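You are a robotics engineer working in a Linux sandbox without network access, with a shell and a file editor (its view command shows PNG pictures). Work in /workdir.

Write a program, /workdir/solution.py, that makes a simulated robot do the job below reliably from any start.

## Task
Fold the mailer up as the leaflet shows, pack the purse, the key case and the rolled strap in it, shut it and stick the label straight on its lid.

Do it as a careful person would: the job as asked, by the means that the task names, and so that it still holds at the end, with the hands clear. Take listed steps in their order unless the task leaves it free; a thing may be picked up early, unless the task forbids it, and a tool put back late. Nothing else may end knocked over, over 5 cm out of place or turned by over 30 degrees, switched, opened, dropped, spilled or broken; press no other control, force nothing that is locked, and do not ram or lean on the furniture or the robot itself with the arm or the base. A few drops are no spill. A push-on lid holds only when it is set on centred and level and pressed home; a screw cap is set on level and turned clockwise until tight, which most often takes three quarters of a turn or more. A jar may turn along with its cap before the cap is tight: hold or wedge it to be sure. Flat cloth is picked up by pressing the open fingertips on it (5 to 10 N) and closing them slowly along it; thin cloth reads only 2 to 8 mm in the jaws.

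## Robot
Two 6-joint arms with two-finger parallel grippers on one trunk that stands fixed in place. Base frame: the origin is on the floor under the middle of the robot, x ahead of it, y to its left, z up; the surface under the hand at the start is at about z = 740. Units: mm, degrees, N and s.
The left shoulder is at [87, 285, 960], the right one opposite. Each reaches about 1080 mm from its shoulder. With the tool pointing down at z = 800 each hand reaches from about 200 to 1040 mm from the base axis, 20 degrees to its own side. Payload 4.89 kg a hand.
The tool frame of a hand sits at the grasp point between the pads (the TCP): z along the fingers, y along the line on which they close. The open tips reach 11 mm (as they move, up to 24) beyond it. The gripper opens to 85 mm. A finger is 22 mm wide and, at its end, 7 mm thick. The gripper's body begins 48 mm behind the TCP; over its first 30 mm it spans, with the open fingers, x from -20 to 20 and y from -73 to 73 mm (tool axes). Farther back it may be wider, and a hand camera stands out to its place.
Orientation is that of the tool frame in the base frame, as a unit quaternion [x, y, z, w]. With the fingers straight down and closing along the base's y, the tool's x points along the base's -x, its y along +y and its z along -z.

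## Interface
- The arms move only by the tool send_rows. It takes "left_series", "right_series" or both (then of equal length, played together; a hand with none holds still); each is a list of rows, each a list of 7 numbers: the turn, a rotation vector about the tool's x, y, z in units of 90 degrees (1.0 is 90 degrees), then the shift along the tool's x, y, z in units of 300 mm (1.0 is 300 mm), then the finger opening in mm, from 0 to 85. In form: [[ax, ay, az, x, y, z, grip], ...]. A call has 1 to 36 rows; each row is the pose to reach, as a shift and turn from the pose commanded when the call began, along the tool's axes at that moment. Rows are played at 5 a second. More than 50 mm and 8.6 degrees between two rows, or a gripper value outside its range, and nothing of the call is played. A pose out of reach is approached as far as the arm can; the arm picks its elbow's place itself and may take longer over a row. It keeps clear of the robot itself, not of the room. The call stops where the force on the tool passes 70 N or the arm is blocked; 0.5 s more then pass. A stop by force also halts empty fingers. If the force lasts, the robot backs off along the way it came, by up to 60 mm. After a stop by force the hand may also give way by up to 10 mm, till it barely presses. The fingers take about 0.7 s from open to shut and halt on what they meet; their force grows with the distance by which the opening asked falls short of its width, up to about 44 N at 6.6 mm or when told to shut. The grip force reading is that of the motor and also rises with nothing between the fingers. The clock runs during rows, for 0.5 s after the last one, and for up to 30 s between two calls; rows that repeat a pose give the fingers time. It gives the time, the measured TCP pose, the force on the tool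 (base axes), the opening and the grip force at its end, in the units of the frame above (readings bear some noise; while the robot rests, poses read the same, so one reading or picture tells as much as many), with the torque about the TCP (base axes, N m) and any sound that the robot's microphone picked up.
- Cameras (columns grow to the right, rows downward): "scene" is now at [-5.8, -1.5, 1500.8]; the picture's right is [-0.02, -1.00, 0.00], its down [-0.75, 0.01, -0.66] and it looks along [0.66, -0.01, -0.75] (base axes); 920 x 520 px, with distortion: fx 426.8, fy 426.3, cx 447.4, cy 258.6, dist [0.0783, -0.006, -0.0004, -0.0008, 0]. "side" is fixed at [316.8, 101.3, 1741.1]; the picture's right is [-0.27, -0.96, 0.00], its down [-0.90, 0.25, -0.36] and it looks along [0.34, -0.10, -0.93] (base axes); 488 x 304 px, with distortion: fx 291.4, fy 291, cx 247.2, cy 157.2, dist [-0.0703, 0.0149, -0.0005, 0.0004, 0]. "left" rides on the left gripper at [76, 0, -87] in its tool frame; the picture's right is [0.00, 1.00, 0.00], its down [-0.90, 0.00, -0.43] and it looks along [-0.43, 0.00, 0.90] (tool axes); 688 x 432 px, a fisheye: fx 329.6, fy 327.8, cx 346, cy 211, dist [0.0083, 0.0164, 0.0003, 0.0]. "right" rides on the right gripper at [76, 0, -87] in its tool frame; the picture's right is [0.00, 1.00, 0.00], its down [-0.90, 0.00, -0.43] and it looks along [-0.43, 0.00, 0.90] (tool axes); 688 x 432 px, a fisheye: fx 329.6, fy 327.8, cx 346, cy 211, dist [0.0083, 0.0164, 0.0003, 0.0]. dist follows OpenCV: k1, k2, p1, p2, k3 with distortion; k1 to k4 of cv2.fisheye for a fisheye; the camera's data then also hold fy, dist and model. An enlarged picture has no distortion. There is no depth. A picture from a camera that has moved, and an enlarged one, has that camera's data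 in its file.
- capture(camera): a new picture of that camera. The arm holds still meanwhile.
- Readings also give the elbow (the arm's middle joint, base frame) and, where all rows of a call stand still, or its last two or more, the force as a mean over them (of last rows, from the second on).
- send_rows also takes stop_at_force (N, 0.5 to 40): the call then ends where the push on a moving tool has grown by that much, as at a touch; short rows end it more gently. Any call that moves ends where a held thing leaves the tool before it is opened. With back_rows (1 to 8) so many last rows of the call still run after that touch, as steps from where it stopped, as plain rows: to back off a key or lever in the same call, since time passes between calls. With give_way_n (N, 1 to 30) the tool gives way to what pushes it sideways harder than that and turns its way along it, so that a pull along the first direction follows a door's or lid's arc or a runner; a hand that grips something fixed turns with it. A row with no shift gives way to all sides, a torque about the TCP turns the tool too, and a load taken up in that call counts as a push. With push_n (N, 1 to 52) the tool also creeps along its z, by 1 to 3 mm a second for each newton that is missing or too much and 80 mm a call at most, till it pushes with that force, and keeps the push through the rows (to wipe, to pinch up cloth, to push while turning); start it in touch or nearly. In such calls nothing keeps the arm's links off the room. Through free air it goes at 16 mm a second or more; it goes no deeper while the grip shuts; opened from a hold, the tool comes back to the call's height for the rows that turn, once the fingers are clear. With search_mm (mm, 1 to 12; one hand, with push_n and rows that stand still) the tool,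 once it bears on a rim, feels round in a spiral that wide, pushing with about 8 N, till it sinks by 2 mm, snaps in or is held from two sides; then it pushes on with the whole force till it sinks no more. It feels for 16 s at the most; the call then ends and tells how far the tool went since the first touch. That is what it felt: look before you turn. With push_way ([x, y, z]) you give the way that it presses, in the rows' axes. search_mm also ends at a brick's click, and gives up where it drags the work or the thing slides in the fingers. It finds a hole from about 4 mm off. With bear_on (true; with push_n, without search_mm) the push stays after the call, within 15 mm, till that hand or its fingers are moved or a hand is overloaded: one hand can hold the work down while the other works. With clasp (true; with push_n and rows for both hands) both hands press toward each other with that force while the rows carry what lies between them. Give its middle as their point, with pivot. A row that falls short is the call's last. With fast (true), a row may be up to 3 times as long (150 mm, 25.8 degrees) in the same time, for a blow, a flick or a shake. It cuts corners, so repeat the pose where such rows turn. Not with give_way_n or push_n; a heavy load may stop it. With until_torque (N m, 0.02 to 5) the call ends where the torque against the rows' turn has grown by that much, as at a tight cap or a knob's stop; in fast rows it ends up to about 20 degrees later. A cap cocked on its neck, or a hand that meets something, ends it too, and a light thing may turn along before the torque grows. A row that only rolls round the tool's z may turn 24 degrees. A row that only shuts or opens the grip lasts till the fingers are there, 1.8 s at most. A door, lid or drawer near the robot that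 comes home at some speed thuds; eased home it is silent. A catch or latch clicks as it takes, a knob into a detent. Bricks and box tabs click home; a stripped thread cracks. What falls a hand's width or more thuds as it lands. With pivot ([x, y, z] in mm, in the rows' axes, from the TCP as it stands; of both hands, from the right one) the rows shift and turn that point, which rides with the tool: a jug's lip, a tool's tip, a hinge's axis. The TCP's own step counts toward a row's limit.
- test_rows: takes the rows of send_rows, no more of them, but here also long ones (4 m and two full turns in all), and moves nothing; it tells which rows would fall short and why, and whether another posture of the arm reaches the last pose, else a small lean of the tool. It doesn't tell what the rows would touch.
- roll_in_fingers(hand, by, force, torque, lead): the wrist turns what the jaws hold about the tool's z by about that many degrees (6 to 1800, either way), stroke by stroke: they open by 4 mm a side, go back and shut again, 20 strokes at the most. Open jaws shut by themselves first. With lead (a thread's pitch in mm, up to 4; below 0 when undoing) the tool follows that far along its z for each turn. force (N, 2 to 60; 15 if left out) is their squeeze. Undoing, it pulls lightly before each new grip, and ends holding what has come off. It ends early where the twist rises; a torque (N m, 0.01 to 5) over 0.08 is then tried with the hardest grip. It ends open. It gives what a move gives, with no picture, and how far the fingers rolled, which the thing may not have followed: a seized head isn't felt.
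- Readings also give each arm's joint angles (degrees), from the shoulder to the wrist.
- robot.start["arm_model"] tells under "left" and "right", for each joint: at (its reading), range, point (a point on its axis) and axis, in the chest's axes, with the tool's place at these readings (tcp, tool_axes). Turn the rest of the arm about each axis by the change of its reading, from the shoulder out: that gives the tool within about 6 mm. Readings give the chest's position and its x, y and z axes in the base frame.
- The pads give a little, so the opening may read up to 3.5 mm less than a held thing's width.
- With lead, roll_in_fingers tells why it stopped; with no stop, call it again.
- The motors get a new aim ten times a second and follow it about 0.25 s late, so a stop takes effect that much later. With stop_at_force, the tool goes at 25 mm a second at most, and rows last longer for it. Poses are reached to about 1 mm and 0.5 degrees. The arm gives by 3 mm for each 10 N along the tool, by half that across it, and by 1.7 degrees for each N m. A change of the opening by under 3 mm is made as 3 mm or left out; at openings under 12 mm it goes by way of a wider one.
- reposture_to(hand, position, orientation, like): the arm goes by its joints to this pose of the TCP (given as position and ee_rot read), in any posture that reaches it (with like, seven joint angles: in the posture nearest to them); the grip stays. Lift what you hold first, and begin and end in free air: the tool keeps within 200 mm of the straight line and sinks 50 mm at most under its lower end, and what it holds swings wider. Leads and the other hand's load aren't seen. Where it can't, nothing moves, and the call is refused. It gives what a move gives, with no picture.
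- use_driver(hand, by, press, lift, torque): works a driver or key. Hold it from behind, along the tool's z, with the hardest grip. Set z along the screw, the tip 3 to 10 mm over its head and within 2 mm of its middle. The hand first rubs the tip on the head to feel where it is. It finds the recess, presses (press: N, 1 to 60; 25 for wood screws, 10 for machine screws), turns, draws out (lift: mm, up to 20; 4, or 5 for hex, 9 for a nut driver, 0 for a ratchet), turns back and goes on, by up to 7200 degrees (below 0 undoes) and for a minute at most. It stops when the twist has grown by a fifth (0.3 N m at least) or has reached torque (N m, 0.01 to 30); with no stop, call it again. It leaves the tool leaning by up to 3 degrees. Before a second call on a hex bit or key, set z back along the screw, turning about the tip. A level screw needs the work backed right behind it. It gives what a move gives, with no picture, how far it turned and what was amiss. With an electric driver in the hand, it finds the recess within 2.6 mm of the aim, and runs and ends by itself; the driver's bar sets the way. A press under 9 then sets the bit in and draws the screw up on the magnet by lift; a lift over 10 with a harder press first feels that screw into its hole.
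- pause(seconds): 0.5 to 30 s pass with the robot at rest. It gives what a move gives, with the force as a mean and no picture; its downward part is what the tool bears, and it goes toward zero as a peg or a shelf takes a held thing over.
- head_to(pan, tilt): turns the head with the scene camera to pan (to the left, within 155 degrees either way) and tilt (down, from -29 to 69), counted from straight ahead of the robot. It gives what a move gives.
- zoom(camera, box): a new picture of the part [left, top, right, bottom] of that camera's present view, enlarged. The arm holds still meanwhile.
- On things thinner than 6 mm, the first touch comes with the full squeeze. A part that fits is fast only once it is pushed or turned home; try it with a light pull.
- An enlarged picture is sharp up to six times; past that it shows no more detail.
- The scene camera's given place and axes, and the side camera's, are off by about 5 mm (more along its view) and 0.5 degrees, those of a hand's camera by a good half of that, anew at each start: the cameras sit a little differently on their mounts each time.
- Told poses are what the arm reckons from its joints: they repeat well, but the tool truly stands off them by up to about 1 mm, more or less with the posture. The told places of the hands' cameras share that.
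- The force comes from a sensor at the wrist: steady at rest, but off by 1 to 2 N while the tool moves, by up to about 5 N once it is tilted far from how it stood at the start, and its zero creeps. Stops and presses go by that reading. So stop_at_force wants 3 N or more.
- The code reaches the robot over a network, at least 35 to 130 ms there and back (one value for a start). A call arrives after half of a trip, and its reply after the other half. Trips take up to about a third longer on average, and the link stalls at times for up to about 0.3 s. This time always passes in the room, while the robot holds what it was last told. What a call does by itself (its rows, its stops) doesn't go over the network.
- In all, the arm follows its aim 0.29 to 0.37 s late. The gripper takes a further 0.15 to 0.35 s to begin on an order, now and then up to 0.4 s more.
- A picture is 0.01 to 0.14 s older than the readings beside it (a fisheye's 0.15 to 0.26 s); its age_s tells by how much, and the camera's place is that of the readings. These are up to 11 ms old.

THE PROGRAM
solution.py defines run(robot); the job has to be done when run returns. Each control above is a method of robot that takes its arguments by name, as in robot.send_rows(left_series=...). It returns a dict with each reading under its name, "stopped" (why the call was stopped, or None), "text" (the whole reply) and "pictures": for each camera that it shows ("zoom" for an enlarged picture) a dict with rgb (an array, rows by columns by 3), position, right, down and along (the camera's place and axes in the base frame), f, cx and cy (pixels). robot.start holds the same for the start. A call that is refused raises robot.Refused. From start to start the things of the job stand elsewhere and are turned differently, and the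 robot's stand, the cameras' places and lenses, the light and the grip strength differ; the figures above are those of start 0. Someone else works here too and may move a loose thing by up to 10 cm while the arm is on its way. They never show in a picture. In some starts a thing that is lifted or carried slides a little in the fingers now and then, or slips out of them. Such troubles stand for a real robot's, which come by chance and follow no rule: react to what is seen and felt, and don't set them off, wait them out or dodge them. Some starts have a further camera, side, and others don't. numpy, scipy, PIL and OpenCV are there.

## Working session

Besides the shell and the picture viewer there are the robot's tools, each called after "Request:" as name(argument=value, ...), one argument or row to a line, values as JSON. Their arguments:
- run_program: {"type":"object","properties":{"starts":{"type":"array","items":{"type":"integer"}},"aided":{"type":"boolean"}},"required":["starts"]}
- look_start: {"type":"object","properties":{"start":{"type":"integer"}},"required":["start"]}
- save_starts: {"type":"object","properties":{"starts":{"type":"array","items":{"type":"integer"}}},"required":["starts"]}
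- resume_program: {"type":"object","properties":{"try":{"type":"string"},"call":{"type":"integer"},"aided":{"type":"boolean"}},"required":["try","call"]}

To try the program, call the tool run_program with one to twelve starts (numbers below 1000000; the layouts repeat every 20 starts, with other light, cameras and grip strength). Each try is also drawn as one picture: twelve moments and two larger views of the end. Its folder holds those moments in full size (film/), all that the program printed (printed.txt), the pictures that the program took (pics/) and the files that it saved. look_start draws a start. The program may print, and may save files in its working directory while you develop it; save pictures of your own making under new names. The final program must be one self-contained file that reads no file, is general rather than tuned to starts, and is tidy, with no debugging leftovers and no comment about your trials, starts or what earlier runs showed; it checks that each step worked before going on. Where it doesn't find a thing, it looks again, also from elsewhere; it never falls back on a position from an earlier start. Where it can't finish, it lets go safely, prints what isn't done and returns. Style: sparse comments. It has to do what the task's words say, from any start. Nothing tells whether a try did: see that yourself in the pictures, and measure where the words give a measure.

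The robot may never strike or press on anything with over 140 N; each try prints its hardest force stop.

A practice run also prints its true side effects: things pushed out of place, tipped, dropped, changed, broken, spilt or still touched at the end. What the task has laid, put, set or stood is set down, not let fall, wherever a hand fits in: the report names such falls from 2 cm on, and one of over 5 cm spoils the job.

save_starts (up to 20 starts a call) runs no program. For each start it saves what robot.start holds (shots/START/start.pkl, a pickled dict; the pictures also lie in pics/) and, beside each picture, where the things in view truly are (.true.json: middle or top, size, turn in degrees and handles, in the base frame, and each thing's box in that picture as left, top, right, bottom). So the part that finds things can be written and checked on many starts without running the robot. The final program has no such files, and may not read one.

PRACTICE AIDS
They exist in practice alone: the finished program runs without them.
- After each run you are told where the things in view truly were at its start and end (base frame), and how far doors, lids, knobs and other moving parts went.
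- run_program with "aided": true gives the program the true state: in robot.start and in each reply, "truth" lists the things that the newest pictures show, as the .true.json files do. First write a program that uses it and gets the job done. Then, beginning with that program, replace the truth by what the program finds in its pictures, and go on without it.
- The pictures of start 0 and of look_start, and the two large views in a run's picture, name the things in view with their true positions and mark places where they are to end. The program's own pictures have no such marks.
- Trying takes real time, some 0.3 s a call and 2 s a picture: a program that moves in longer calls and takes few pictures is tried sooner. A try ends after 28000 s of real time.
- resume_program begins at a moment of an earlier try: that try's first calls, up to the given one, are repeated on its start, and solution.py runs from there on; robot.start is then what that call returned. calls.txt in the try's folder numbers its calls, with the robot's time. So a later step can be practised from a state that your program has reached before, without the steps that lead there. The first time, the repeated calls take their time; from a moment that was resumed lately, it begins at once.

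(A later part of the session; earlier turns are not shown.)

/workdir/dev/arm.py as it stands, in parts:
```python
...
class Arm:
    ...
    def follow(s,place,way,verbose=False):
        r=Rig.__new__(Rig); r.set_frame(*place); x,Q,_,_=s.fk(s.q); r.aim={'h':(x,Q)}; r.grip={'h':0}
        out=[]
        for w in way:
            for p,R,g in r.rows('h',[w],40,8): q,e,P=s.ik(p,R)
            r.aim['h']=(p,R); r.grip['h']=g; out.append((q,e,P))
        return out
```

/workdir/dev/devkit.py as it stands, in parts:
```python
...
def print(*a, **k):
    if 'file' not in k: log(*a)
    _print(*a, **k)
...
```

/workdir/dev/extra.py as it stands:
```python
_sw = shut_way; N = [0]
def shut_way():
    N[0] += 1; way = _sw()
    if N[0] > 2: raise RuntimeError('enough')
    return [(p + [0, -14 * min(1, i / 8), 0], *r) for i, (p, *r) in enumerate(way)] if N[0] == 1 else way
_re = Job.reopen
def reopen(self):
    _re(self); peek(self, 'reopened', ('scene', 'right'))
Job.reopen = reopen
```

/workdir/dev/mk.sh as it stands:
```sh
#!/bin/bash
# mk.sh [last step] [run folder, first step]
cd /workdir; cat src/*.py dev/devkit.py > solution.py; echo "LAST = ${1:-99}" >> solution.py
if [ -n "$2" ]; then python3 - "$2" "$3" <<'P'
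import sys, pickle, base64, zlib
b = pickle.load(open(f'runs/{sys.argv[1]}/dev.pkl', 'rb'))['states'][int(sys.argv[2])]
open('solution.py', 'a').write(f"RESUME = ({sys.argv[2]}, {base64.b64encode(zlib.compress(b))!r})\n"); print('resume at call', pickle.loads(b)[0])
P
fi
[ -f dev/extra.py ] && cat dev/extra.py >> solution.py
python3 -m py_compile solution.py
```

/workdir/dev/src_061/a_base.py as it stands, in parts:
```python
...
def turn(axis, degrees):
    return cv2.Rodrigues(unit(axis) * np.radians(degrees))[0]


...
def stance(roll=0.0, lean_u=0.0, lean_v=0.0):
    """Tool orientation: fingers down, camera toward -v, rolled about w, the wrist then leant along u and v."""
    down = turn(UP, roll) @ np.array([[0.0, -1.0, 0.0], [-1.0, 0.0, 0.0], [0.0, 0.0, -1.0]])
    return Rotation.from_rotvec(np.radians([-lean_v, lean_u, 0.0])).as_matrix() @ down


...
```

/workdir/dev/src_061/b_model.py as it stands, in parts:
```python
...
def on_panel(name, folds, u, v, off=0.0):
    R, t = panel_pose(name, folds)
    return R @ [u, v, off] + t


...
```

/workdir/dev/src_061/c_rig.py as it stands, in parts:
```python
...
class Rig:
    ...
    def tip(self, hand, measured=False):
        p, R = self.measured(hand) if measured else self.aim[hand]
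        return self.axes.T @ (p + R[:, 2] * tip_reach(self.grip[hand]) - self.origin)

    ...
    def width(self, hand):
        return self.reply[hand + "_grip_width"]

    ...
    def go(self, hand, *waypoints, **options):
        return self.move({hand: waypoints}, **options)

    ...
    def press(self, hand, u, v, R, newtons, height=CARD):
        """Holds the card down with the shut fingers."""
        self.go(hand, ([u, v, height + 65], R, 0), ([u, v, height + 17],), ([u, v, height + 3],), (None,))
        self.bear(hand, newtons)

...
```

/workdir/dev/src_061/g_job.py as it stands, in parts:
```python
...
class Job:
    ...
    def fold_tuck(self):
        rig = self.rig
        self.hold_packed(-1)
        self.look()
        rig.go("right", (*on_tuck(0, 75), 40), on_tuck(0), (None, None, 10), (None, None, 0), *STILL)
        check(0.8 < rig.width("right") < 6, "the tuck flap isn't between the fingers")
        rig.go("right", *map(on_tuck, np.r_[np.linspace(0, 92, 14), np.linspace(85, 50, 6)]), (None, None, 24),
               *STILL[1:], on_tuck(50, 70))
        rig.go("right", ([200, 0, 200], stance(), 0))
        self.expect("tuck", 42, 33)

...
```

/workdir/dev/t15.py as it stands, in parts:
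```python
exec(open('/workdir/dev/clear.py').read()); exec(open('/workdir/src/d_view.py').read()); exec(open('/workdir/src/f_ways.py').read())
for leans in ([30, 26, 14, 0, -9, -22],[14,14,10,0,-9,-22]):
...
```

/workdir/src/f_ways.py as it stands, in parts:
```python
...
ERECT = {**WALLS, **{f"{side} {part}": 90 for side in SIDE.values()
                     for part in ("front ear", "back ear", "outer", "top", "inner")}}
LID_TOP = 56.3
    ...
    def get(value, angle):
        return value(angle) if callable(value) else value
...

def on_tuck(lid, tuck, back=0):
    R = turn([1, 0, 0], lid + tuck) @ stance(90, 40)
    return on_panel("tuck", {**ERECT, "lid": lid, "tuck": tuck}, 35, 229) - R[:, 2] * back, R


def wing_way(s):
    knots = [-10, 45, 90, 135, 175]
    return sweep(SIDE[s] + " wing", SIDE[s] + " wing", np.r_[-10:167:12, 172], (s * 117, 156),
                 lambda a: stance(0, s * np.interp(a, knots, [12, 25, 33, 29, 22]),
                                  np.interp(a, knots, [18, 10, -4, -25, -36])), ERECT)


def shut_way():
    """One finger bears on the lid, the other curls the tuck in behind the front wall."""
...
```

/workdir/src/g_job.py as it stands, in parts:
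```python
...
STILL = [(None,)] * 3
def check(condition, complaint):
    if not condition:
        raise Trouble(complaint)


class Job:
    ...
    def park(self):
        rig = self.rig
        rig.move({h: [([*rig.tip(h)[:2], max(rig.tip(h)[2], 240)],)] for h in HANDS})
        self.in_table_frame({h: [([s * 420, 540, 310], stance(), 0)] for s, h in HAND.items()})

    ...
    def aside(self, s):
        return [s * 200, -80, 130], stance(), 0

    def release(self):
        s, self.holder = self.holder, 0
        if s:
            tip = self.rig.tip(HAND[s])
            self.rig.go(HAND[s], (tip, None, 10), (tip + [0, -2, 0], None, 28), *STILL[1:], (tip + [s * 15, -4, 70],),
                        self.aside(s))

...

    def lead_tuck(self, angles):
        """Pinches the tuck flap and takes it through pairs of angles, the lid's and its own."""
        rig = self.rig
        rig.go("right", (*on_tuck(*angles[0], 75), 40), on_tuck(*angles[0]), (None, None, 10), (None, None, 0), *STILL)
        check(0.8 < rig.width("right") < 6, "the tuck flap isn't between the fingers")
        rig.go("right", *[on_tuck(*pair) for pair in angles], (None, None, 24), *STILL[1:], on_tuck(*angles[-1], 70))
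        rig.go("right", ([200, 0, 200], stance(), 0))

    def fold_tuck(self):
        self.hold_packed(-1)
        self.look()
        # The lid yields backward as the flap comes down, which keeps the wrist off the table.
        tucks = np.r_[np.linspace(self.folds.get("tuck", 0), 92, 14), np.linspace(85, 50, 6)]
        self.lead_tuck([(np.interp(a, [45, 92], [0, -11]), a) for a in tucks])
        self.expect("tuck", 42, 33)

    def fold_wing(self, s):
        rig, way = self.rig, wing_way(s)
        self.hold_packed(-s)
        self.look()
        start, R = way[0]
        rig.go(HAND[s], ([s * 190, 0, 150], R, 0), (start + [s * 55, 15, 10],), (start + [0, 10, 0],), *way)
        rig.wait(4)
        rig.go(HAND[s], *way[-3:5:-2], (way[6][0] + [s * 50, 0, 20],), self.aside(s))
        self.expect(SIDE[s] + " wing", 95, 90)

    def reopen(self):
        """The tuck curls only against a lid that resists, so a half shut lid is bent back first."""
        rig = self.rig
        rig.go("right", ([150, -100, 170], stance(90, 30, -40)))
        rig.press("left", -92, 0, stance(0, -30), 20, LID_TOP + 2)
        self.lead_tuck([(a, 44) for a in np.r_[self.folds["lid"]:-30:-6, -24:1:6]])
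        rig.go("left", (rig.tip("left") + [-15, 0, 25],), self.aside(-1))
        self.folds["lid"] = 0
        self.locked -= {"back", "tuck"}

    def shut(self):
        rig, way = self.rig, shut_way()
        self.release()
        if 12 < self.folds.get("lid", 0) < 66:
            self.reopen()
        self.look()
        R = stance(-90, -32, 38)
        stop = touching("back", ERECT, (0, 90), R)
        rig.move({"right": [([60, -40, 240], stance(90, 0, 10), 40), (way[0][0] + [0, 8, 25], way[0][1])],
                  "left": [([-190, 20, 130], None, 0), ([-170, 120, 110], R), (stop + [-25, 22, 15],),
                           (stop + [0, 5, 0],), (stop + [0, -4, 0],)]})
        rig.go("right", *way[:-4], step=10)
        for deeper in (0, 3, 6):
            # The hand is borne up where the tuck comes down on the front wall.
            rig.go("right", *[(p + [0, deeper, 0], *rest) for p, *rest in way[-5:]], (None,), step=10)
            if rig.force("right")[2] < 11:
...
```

```bash
cd /workdir && python3 - <<'E'
p='src/f_ways.py'; s=open(p).read()
s=s.replace('''def on_tuck(lid, tuck, back=0):
    R = turn([1, 0, 0], lid + tuck) @ stance(90, 40)
    return on_panel("tuck", {**ERECT, "lid": lid, "tuck": tuck}, 35, 229) - R[:, 2] * back, R
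''','''def on_tuck(lid, tuck, lean, at, back=0):
    R = turn([1, 0, 0], lid + tuck) @ stance(90, lean)
    return on_panel("tuck", {**ERECT, "lid": lid, "tuck": tuck}, *at) - R[:, 2] * back, R
''')
open(p,'w').write(s)
p='src/g_job.py'; s=open(p).read()
a=s.index('    def lead_tuck('); b=s.index('    def fold_tuck(')
s=s[:a]+'''    def lead_tuck(self, angles, *pinch):
        """Pinches the tuck flap and takes it through pairs of angles, the lid's and its own."""
        rig, way = self.rig, [on_tuck(*pair, *pinch) for pair in angles]
        rig.go("right", (*on_tuck(*angles[0], *pinch, 75), 40), way[0], (None, None, 10), (None, None, 0), *STILL)
        check(0.8 < rig.width("right") < 6, "the tuck flap isn't between the fingers")
        rig.go("right", *way, (None, None, 24), *STILL[1:], on_tuck(*angles[-1], *pinch, 70))
        rig.go("right", ([200, 0, 200], stance(), 0))

'''+s[b:]
s=s.replace("for a in tucks])","for a in tucks], 40, (35, 229))")
s=s.replace('''        rig.go("right", ([150, -100, 170], stance(90, 30, -40)))
''','''        rig.go("right", ([200, -40, 200], stance(90, 40)))
''').replace("-24:1:6]])","-24:1:6]], 75, (58, 240))")
s=s.replace('''        rig, way = self.rig, shut_way()
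        self.release()
        if 12''','''        rig = self.rig
        self.release()
        if 12''').replace('''        R = stance(-90, -32, 38)
        stop =''','''        way, R = shut_way(), stance(-90, -32, 38)
        stop =''')
open(p,'w').write(s)
E
cat > dev/t18.py <<'E'
exec(open('/workdir/dev/arm.py').read())
for x in (500,580,655):
    a=Arm('right'); way=[([420,0,310],stance()),([200,-40,200],stance(90,40)),on_tuck(54,44,75,(58,240),75),*[on_tuck(l,44,75,(58,240)) for l in (54,20,-30,0)],([200,0,200],stance())]
    for q,e,P in a.follow(np.array([x,10,-90]),way): print(x,q.round(),round(e),P[3].round(),P[4].round())
E
python3 dev/t18.py; dev/mk.sh 20 063_start2003 20
```

```text
500 [-16.  -9. 108.  99.  90. -16.] 0 [ 368. -504. 1316.] [ 404. -382. 1316.]
500 [ -11.   -5.  130.  116.   51. -104.] 0 [ 339. -467. 1160.] [ 363. -342. 1160.]
500 [ -18.   71.  137.  268.   -4. -127.] 0 [ 269. -482.  755.] [ 309. -362.  755.]
500 [  -4.   30.  139.   90.  -11. -175.] 320 [ 347. -432.  942.] [ 356. -306.  942.]
500 [  -3.   27.  118.   23.  -12. -175.] 353 [ 479. -435. 1021.] [ 485. -308. 1021.]
500 [  -2.   48.   82.  -44.  -14. -175.] 360 [ 677. -436.  989.] [ 682. -309.  989.]
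500 [  -3.   33.  104.   -5.  -13. -175.] 354 [ 561. -435. 1030.] [ 566. -308. 1030.]
500 [  12.   29.   79.  -66.  -90. -168.] 32 [ 624. -293. 1207.] [ 598. -169. 1207.]
580 [-14.   2.  98. 100.  90. -14.] 0 [ 453. -509. 1316.] [ 483. -386. 1316.]
580 [  -9.    6.  119.  118.   51. -102.] 0 [ 422. -471. 1157.] [ 442. -346. 1157.]
580 [-14.  64. 107. 273.   2. -41.] 173 [ 496. -524.  763.] [ 527. -401.  763.]
580 [ -3.  65. 112. 273.  12. -88.] 16 [ 466. -433.  746.] [ 472. -306.  746.]
580 [ -2.  50. 120. 229.  13. -95.] 0 [ 456. -430.  851.] [ 462. -303.  851.]
580 [ -2.  40. 105. 152.  15. -97.] 0 [ 560. -429.  967.] [ 564. -302.  967.]
580 [ -2.  42. 117. 197.  14. -97.] 0 [ 484. -429.  909.] [ 489. -302.  909.]
580 [ 10.  13. 102. 115.  90.  10.] 0 [ 504. -333. 1206.] [ 482. -208. 1206.]
655 [-12.  13.  86.  99.  90. -12.] 0 [ 531. -513. 1316.] [ 557. -389. 1316.]
655 [  -8.   16.  108.  117.   50. -100.] 0 [ 499. -474. 1155.] [ 517. -348. 1155.]
655 [-12.  66.  99. 273.   4. -65.] 59 [ 538. -513.  755.] [ 564. -389.  755.]
655 [ -2.  67. 100. 266.  13. -89.] 0 [ 541. -433.  746.] [ 546. -306.  746.]
655 [ -2.  53. 107. 220.  13. -94.] 0 [ 533. -430.  850.] [ 538. -303.  850.]
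655 [ -2.  47.  90. 145.  15. -96.] 0 [ 636. -429.  966.] [ 639. -302.  966.]
655 [ -2.  47. 104. 189.  14. -96.] 0 [ 560. -430.  907.] [ 565. -303.  907.]
655 [  9.  22.  90. 112.  90.   9.] 0 [ 576. -331. 1206.] [ 556. -206. 1206.]
resume at call 195
```

```bash
cd /workdir && python3 - <<'E'
old=open('dev/src_061/f_ways.py').read()
p='src/f_ways.py'; s=open(p).read()
s=s[:s.index('def on_tuck(')]+old[old.index('def on_tuck('):old.index('def wing_way(')]+s[s.index('def wing_way('):]
open(p,'w').write(s)
old=open('dev/src_061/g_job.py').read()
p='src/g_job.py'; s=open(p).read()
t=old[old.index('    def fold_tuck('):old.index('    def fold_wing(')]
t=t.replace('''        rig.go("right", (*on_tuck(0, 75), 40), on_tuck(0),''','''        now = self.folds.get("tuck", 0)
        rig.go("right", (*on_tuck(now, 75), 40), on_tuck(now),''').replace('np.r_[np.linspace(0, 92, 14),','np.r_[np.linspace(now, 92, 14),')
s=s[:s.index('    def lead_tuck(')]+t+s[s.index('    def fold_wing('):]
a=s.index('    def reopen('); b=s.index('    def shut(')
s=s[:a]+'''    def reopen(self):
        """The tuck curls only against a lid that resists, so a half shut lid is pushed back by the tuck's edge."""
        rig = self.rig
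        way = [(on_panel("tuck", {**ERECT, "lid": a, "tuck": 44}, 0, 262) + [0, -11, -18],)
               for a in np.r_[self.folds["lid"]:-34:-6, -25:26:10]]
        rig.go("right", ([200, -95, 200], stance(0, 15), 0), ([0, -95, 200],))
        rig.press("left", -92, 0, stance(0, -30), 20, LID_TOP + 2)
        rig.go("right", (way[0][0] - [0, 10, 0],), *way, ([0, -60, 220],), ([200, -80, 220],), self.aside(1))
        rig.go("left", (rig.tip("left") + [-15, 0, 25],), self.aside(-1))
        self.folds["lid"] = 0
        self.locked -= {"back", "tuck"}

'''+s[b:]
open(p,'w').write(s)
E
dev/mk.sh 20 063_start2003 20
```

```text
resume at call 195
```

Request:
resume_program(
  try="063_start2003",
  call=195,
  aided=true,
)

```text
start 2003: the program ran to its end; ended at 607 s after 57 calls; force stops 0; side effects: none; picture: runs/069_start2003/film.png
truly, at the start (base frame, mm): mailer middle [564.0, -8.0, 741.0], turned -98.0 degrees; purse middle [680.0, 301.0, 758.0], turned 100.0 degrees; mailer inside top [567.0, -8.0, 743.0], turned -98.0 degrees; key case middle [595.0, 295.0, 758.0], turned 89.0 degrees; rolled strap middle [510.0, 288.0, 759.0], turned -86.0 degrees; label middle [642.0, -376.0, 815.0], turned -70.0 degrees; mailer right outer wall middle [547.0, -128.0, 741.0], turned to -0.0 degrees (shut 90.0, open 0.0); mailer right wall top middle [543.0, -158.0, 741.0], turned to 0.0 degrees (shut 90.0, open 0.0); mailer right inner wall middle [539.0, -188.0, 741.0], turned to 0.0 degrees (shut 90.0, open 0.0); mailer right front ear middle [469.0, -110.0, 741.0], turned to -0.0 degrees (shut 90.0, open 0.0); mailer right back ear middle [628.0, -131.0, 741.0], turned to 0.0 degrees (shut 90.0, open 0.0); order board middle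 [595.0, 295.0, 744.0], turned 94.0 degrees; mailer front wall middle [483.0, 3.0, 741.0], turned to 0.0 degrees (shut 90.0, open 0.0); mailer back wall middle [644.0, -19.0, 741.0], turned to -0.0 degrees (shut 90.0, open 0.0); mailer right lid wing middle [711.0, -130.0, 741.0], turned to 0.0 degrees (shut 90.0, open 0.0); mailer left inner wall middle [588.0, 173.0, 741.0], turned to 0.0 degrees (shut 90.0, open 0.0)
truly, at the end (base frame, mm): mailer middle [516.0, 7.0, 741.0], turned -88.0 degrees; purse middle [498.0, 46.0, 752.0], turned -178.0 degrees; mailer inside top [520.0, 7.0, 743.0], turned -88.0 degrees; key case middle [550.0, 7.0, 752.0], turned 92.0 degrees; rolled strap middle [499.0, -29.0, 753.0], turned -76.0 degrees; label middle [642.0, -376.0, 815.0], turned -70.0 degrees; mailer left wall top middle [513.0, 97.0, 796.0], turned to 93.1 degrees (shut 90.0, open 0.0); mailer right wall top middle [519.0, -83.0, 796.0], turned to 93.1 degrees (shut 90.0, open 0.0); mailer right lid wing middle [559.0, -73.0, 852.0], turned to 93.5 degrees (shut 90.0, open 0.0); mailer left front ear middle [483.0, 96.0, 767.0], turned to 89.5 degrees (shut 90.0, open 0.0); mailer left lid wing middle [554.0, 88.0, 852.0], turned to 94.9 degrees (shut 90.0, open 0.0); mailer right front ear middle [489.0, -84.0, 767.0], turned to 89.5 degrees (shut 90.0, open 0.0); mailer left outer wall middle [513.0, 100.0, 769.0], turned to 89.5 degrees (shut 90.0, open 0.0); mailer right outer wall middle [519.0, -87.0, 769.0], turned to 89.5 degrees (shut 90.0, open 0.0); mailer left inner wall middle [513.0, 93.0, 769.0], turned to 86.1 degrees (shut 90.0, open 0.0); mailer right inner wall middle [519.0, -80.0, 769.0], turned to 86.2 degrees (shut 90.0, open 0.0)
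truly, parts that move: mailer right outer wall turns from 90 (shut) to 0 (open) degrees: -0 at the start, -0 to 89.5 on the way, 89.5 at the end; mailer right wall top turns from 90 (shut) to 0 (open) degrees: 0 at the start, 0 to 93.3 on the way, 93.1 at the end; mailer right inner wall turns from 90 (shut) to 0 (open) degrees: 0 at the start, 0 to 86.2 on the way, 86.2 at the end; mailer right front ear turns from 90 (shut) to 0 (open) degrees: -0 at the start, -0 to 89.5 on the way, 89.5 at the end; mailer right back ear turns from 90 (shut) to 0 (open) degrees: 0 at the start, 0 to 0 on the way, 0 at the end; mailer front wall turns from 90 (shut) to 0 (open) degrees: 0 at the start, 0 to 91.4 on the way, 90.7 at the end; mailer back wall turns from 90 (shut) to 0 (open) degrees: -0 at the start, -0 to 91.4 on the way, 89.3 at the end; mailer right lid wing turns from 90 (shut) to 0 (open) degrees: 0 at the start, 0 to 93.6 on the way, 93.5 at the end
Trying to shut the lid: the lid hasn't stayed down
Trying to shut the lid: the lid hasn't stayed down
```

```bash
cd /workdir && cut -c1-200 runs/069_start2003/log.txt | tail -n +4 | sed 's/L\[[^w]*w0.0//'; tail -12 runs/069_start2003/moves.txt | cut -c1-130
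```

```text
  look#206 shut [513.2   6.6 -88.2] err[ 0.5  1.2 -0.2] sh0.76  | lfe=90 liw=86 llw=95 low=90 lwt=93 rfe=90 riw=86 rlw=94 row=90 rwt=93
  angle lid 54
Trying to shut the lid: the lid hasn't stayed down
  look#214 find_all [513.2   6.6 -88.2] err[ 0.4  1.2 -0.2] sh0.61  | liw=86 llw=95 low=90 lwt=93 rlw=94 rwt=93
reopened box [-0.4 -1.2  1.   0.2  0. ]  R[200.3 -80.  129.6]F[ 0.5 -0.   0.5]w0.0 llw=95 rlw=94
  look#224 shut [513.5   7.  -88.2] err[ 0.1  1.5 -0.2] sh0.67 b~84 t~37  | lfe=90 liw=86 llw=95 low=90 lwt=93 rfe=90 riw=86 rlw=94 row=90 rwt=93
    #231 > stopped in row 4 (right hand): the held thing left the tool; the commanded pose is now the
  look#233 shut [517.2   6.5 -88. ] err[0.6 1.2 0. ] sh0.77  | lfe=90 liw=86 llw=95 low=90 lwt=93 rfe=90 riw=86 rlw=94 row=90 rwt=93
  angle lid 54
Trying to shut the lid: the lid hasn't stayed down
  look#241 find_all [517.4   6.6 -88. ] err[ 0.5  1.4 -0. ] sh0.60  | liw=86 llw=95 low=90 lwt=93 rlw=94 rwt=93
reopened box [-0.5 -1.4  1.   0.   0. ]  R[201.3 -79.1 129.8]F[0.1 0.4 0.5]w0.0 llw=95 rlw=94
  look#251 shut [517.7   6.9 -88. ] err[0.2 1.7 0. ] sh0.69 b~84 t~35  | lfe=90 liw=86 llw=95 low=90 lwt=93 rfe=90 riw=86 rlw=94 row=90 rwt=93
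TROUBLE 251 RuntimeError('enough') ['  File "solution.py", line 1455, in shut_way', "    if N[0] > 2: raise RuntimeError('enough')", '                 ^^^^^^^^^^^^^^^^^^^^^^^^^^^^']
lfe=90 liw=86 llw=95 low=90 lwt=93 rfe=90 riw=86 rlw=94 row=90 rwt=93
#229 t559 shut:1179 R[ -1. -49.  44.]F[ 2.9 -2.3 17.5]w67.5
#232 t576 shut:1183 R[200. -80. 131.]F[0.5 0.1 0.4]w0.0 L[-200.  -80.  130.]F[ 0.2  0.4 -0.1]w0.0
#235 t579 withdraw:1319 L[-201.  -83.  200.]F[ 0.4  0.2 -0.5]w0.0 R[199. -85. 201.]F[ 0.2  0.2 -0.3]w0.0
#236 t580 park:769 L[-201.  -84.  240.]F[ 0.   0.4 -0.5]w0.0 R[199. -85. 240.]F[ 0.5 -0.3  0.2]w0.0
#237 t582 park:770 L[-421.  540.  310.]F[-0.1  0.4  0.1]w0.0 R[419. 542. 310.]F[ 0.2 -0.5  0.5]w0.0
#238 t583 park:769 L[-413.   37.  310.]F[ 0.1  0.6 -0.5]w0.0 R[426.   9. 310.]F[0.2 0.1 0.7]w0.0
#239 t584 park:770 L[-420.  540.  310.]F[ 0.1  0.4 -0.4]w0.0 R[419. 541. 310.]F[ 0.5 -0.   0.6]w0.0
#244 t591 reopen:1155 R[  1. -95. 200.]F[ 0.5 -0.6  0.5]w0.0
#245 t594 reopen:1156 L[-92.  -1.  62.]F[ 0.1 -0.  -0.1]w0.0
#246 t596 reopen:1156 L[-92.  -0.  56.]F[-4.2 -4.2 19.7]w0.0
#247 t604 reopen:1157 R[201. -79. 130.]F[ 0.3 -0.1  0.9]w0.0
#248 t605 reopen:1158 L[-201.  -81.  128.]F[-0.3  0.6 -0.2]w0.0
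```

```bash
cd /workdir && ls && wc -l src/*.py && cat dev/mk.sh && cat dev/extra.py
```

```text
__pycache__
dev
pics
runs
shots
solution.py
src
start0
truthsum.py
   64 src/a_base.py
   64 src/b_model.py
  123 src/c_rig.py
  229 src/d_view.py
   91 src/e_eyes.py
  148 src/f_ways.py
  627 src/g_job.py
 1346 total
#!/bin/bash
# mk.sh [last step] [run folder, first step]
cd /workdir; cat src/*.py dev/devkit.py > solution.py; echo "LAST = ${1:-99}" >> solution.py
if [ -n "$2" ]; then python3 - "$2" "$3" <<'P'
import sys, pickle, base64, zlib
b = pickle.load(open(f'runs/{sys.argv[1]}/dev.pkl', 'rb'))['states'][int(sys.argv[2])]
open('solution.py', 'a').write(f"RESUME = ({sys.argv[2]}, {base64.b64encode(zlib.compress(b))!r})\n"); print('resume at call', pickle.loads(b)[0])
P
fi
[ -f dev/extra.py ] && cat dev/extra.py >> solution.py
python3 -m py_compile solution.py
_sw = shut_way; N = [0]
def shut_way():
    N[0] += 1; way = _sw()
    if N[0] > 2: raise RuntimeError('enough')
    return [(p + [0, -14 * min(1, i / 8), 0], *r) for i, (p, *r) in enumerate(way)] if N[0] == 1 else way
_re = Job.reopen
def reopen(self):
    _re(self); peek(self, 'reopened', ('scene', 'right'))
Job.reopen = reopen
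```

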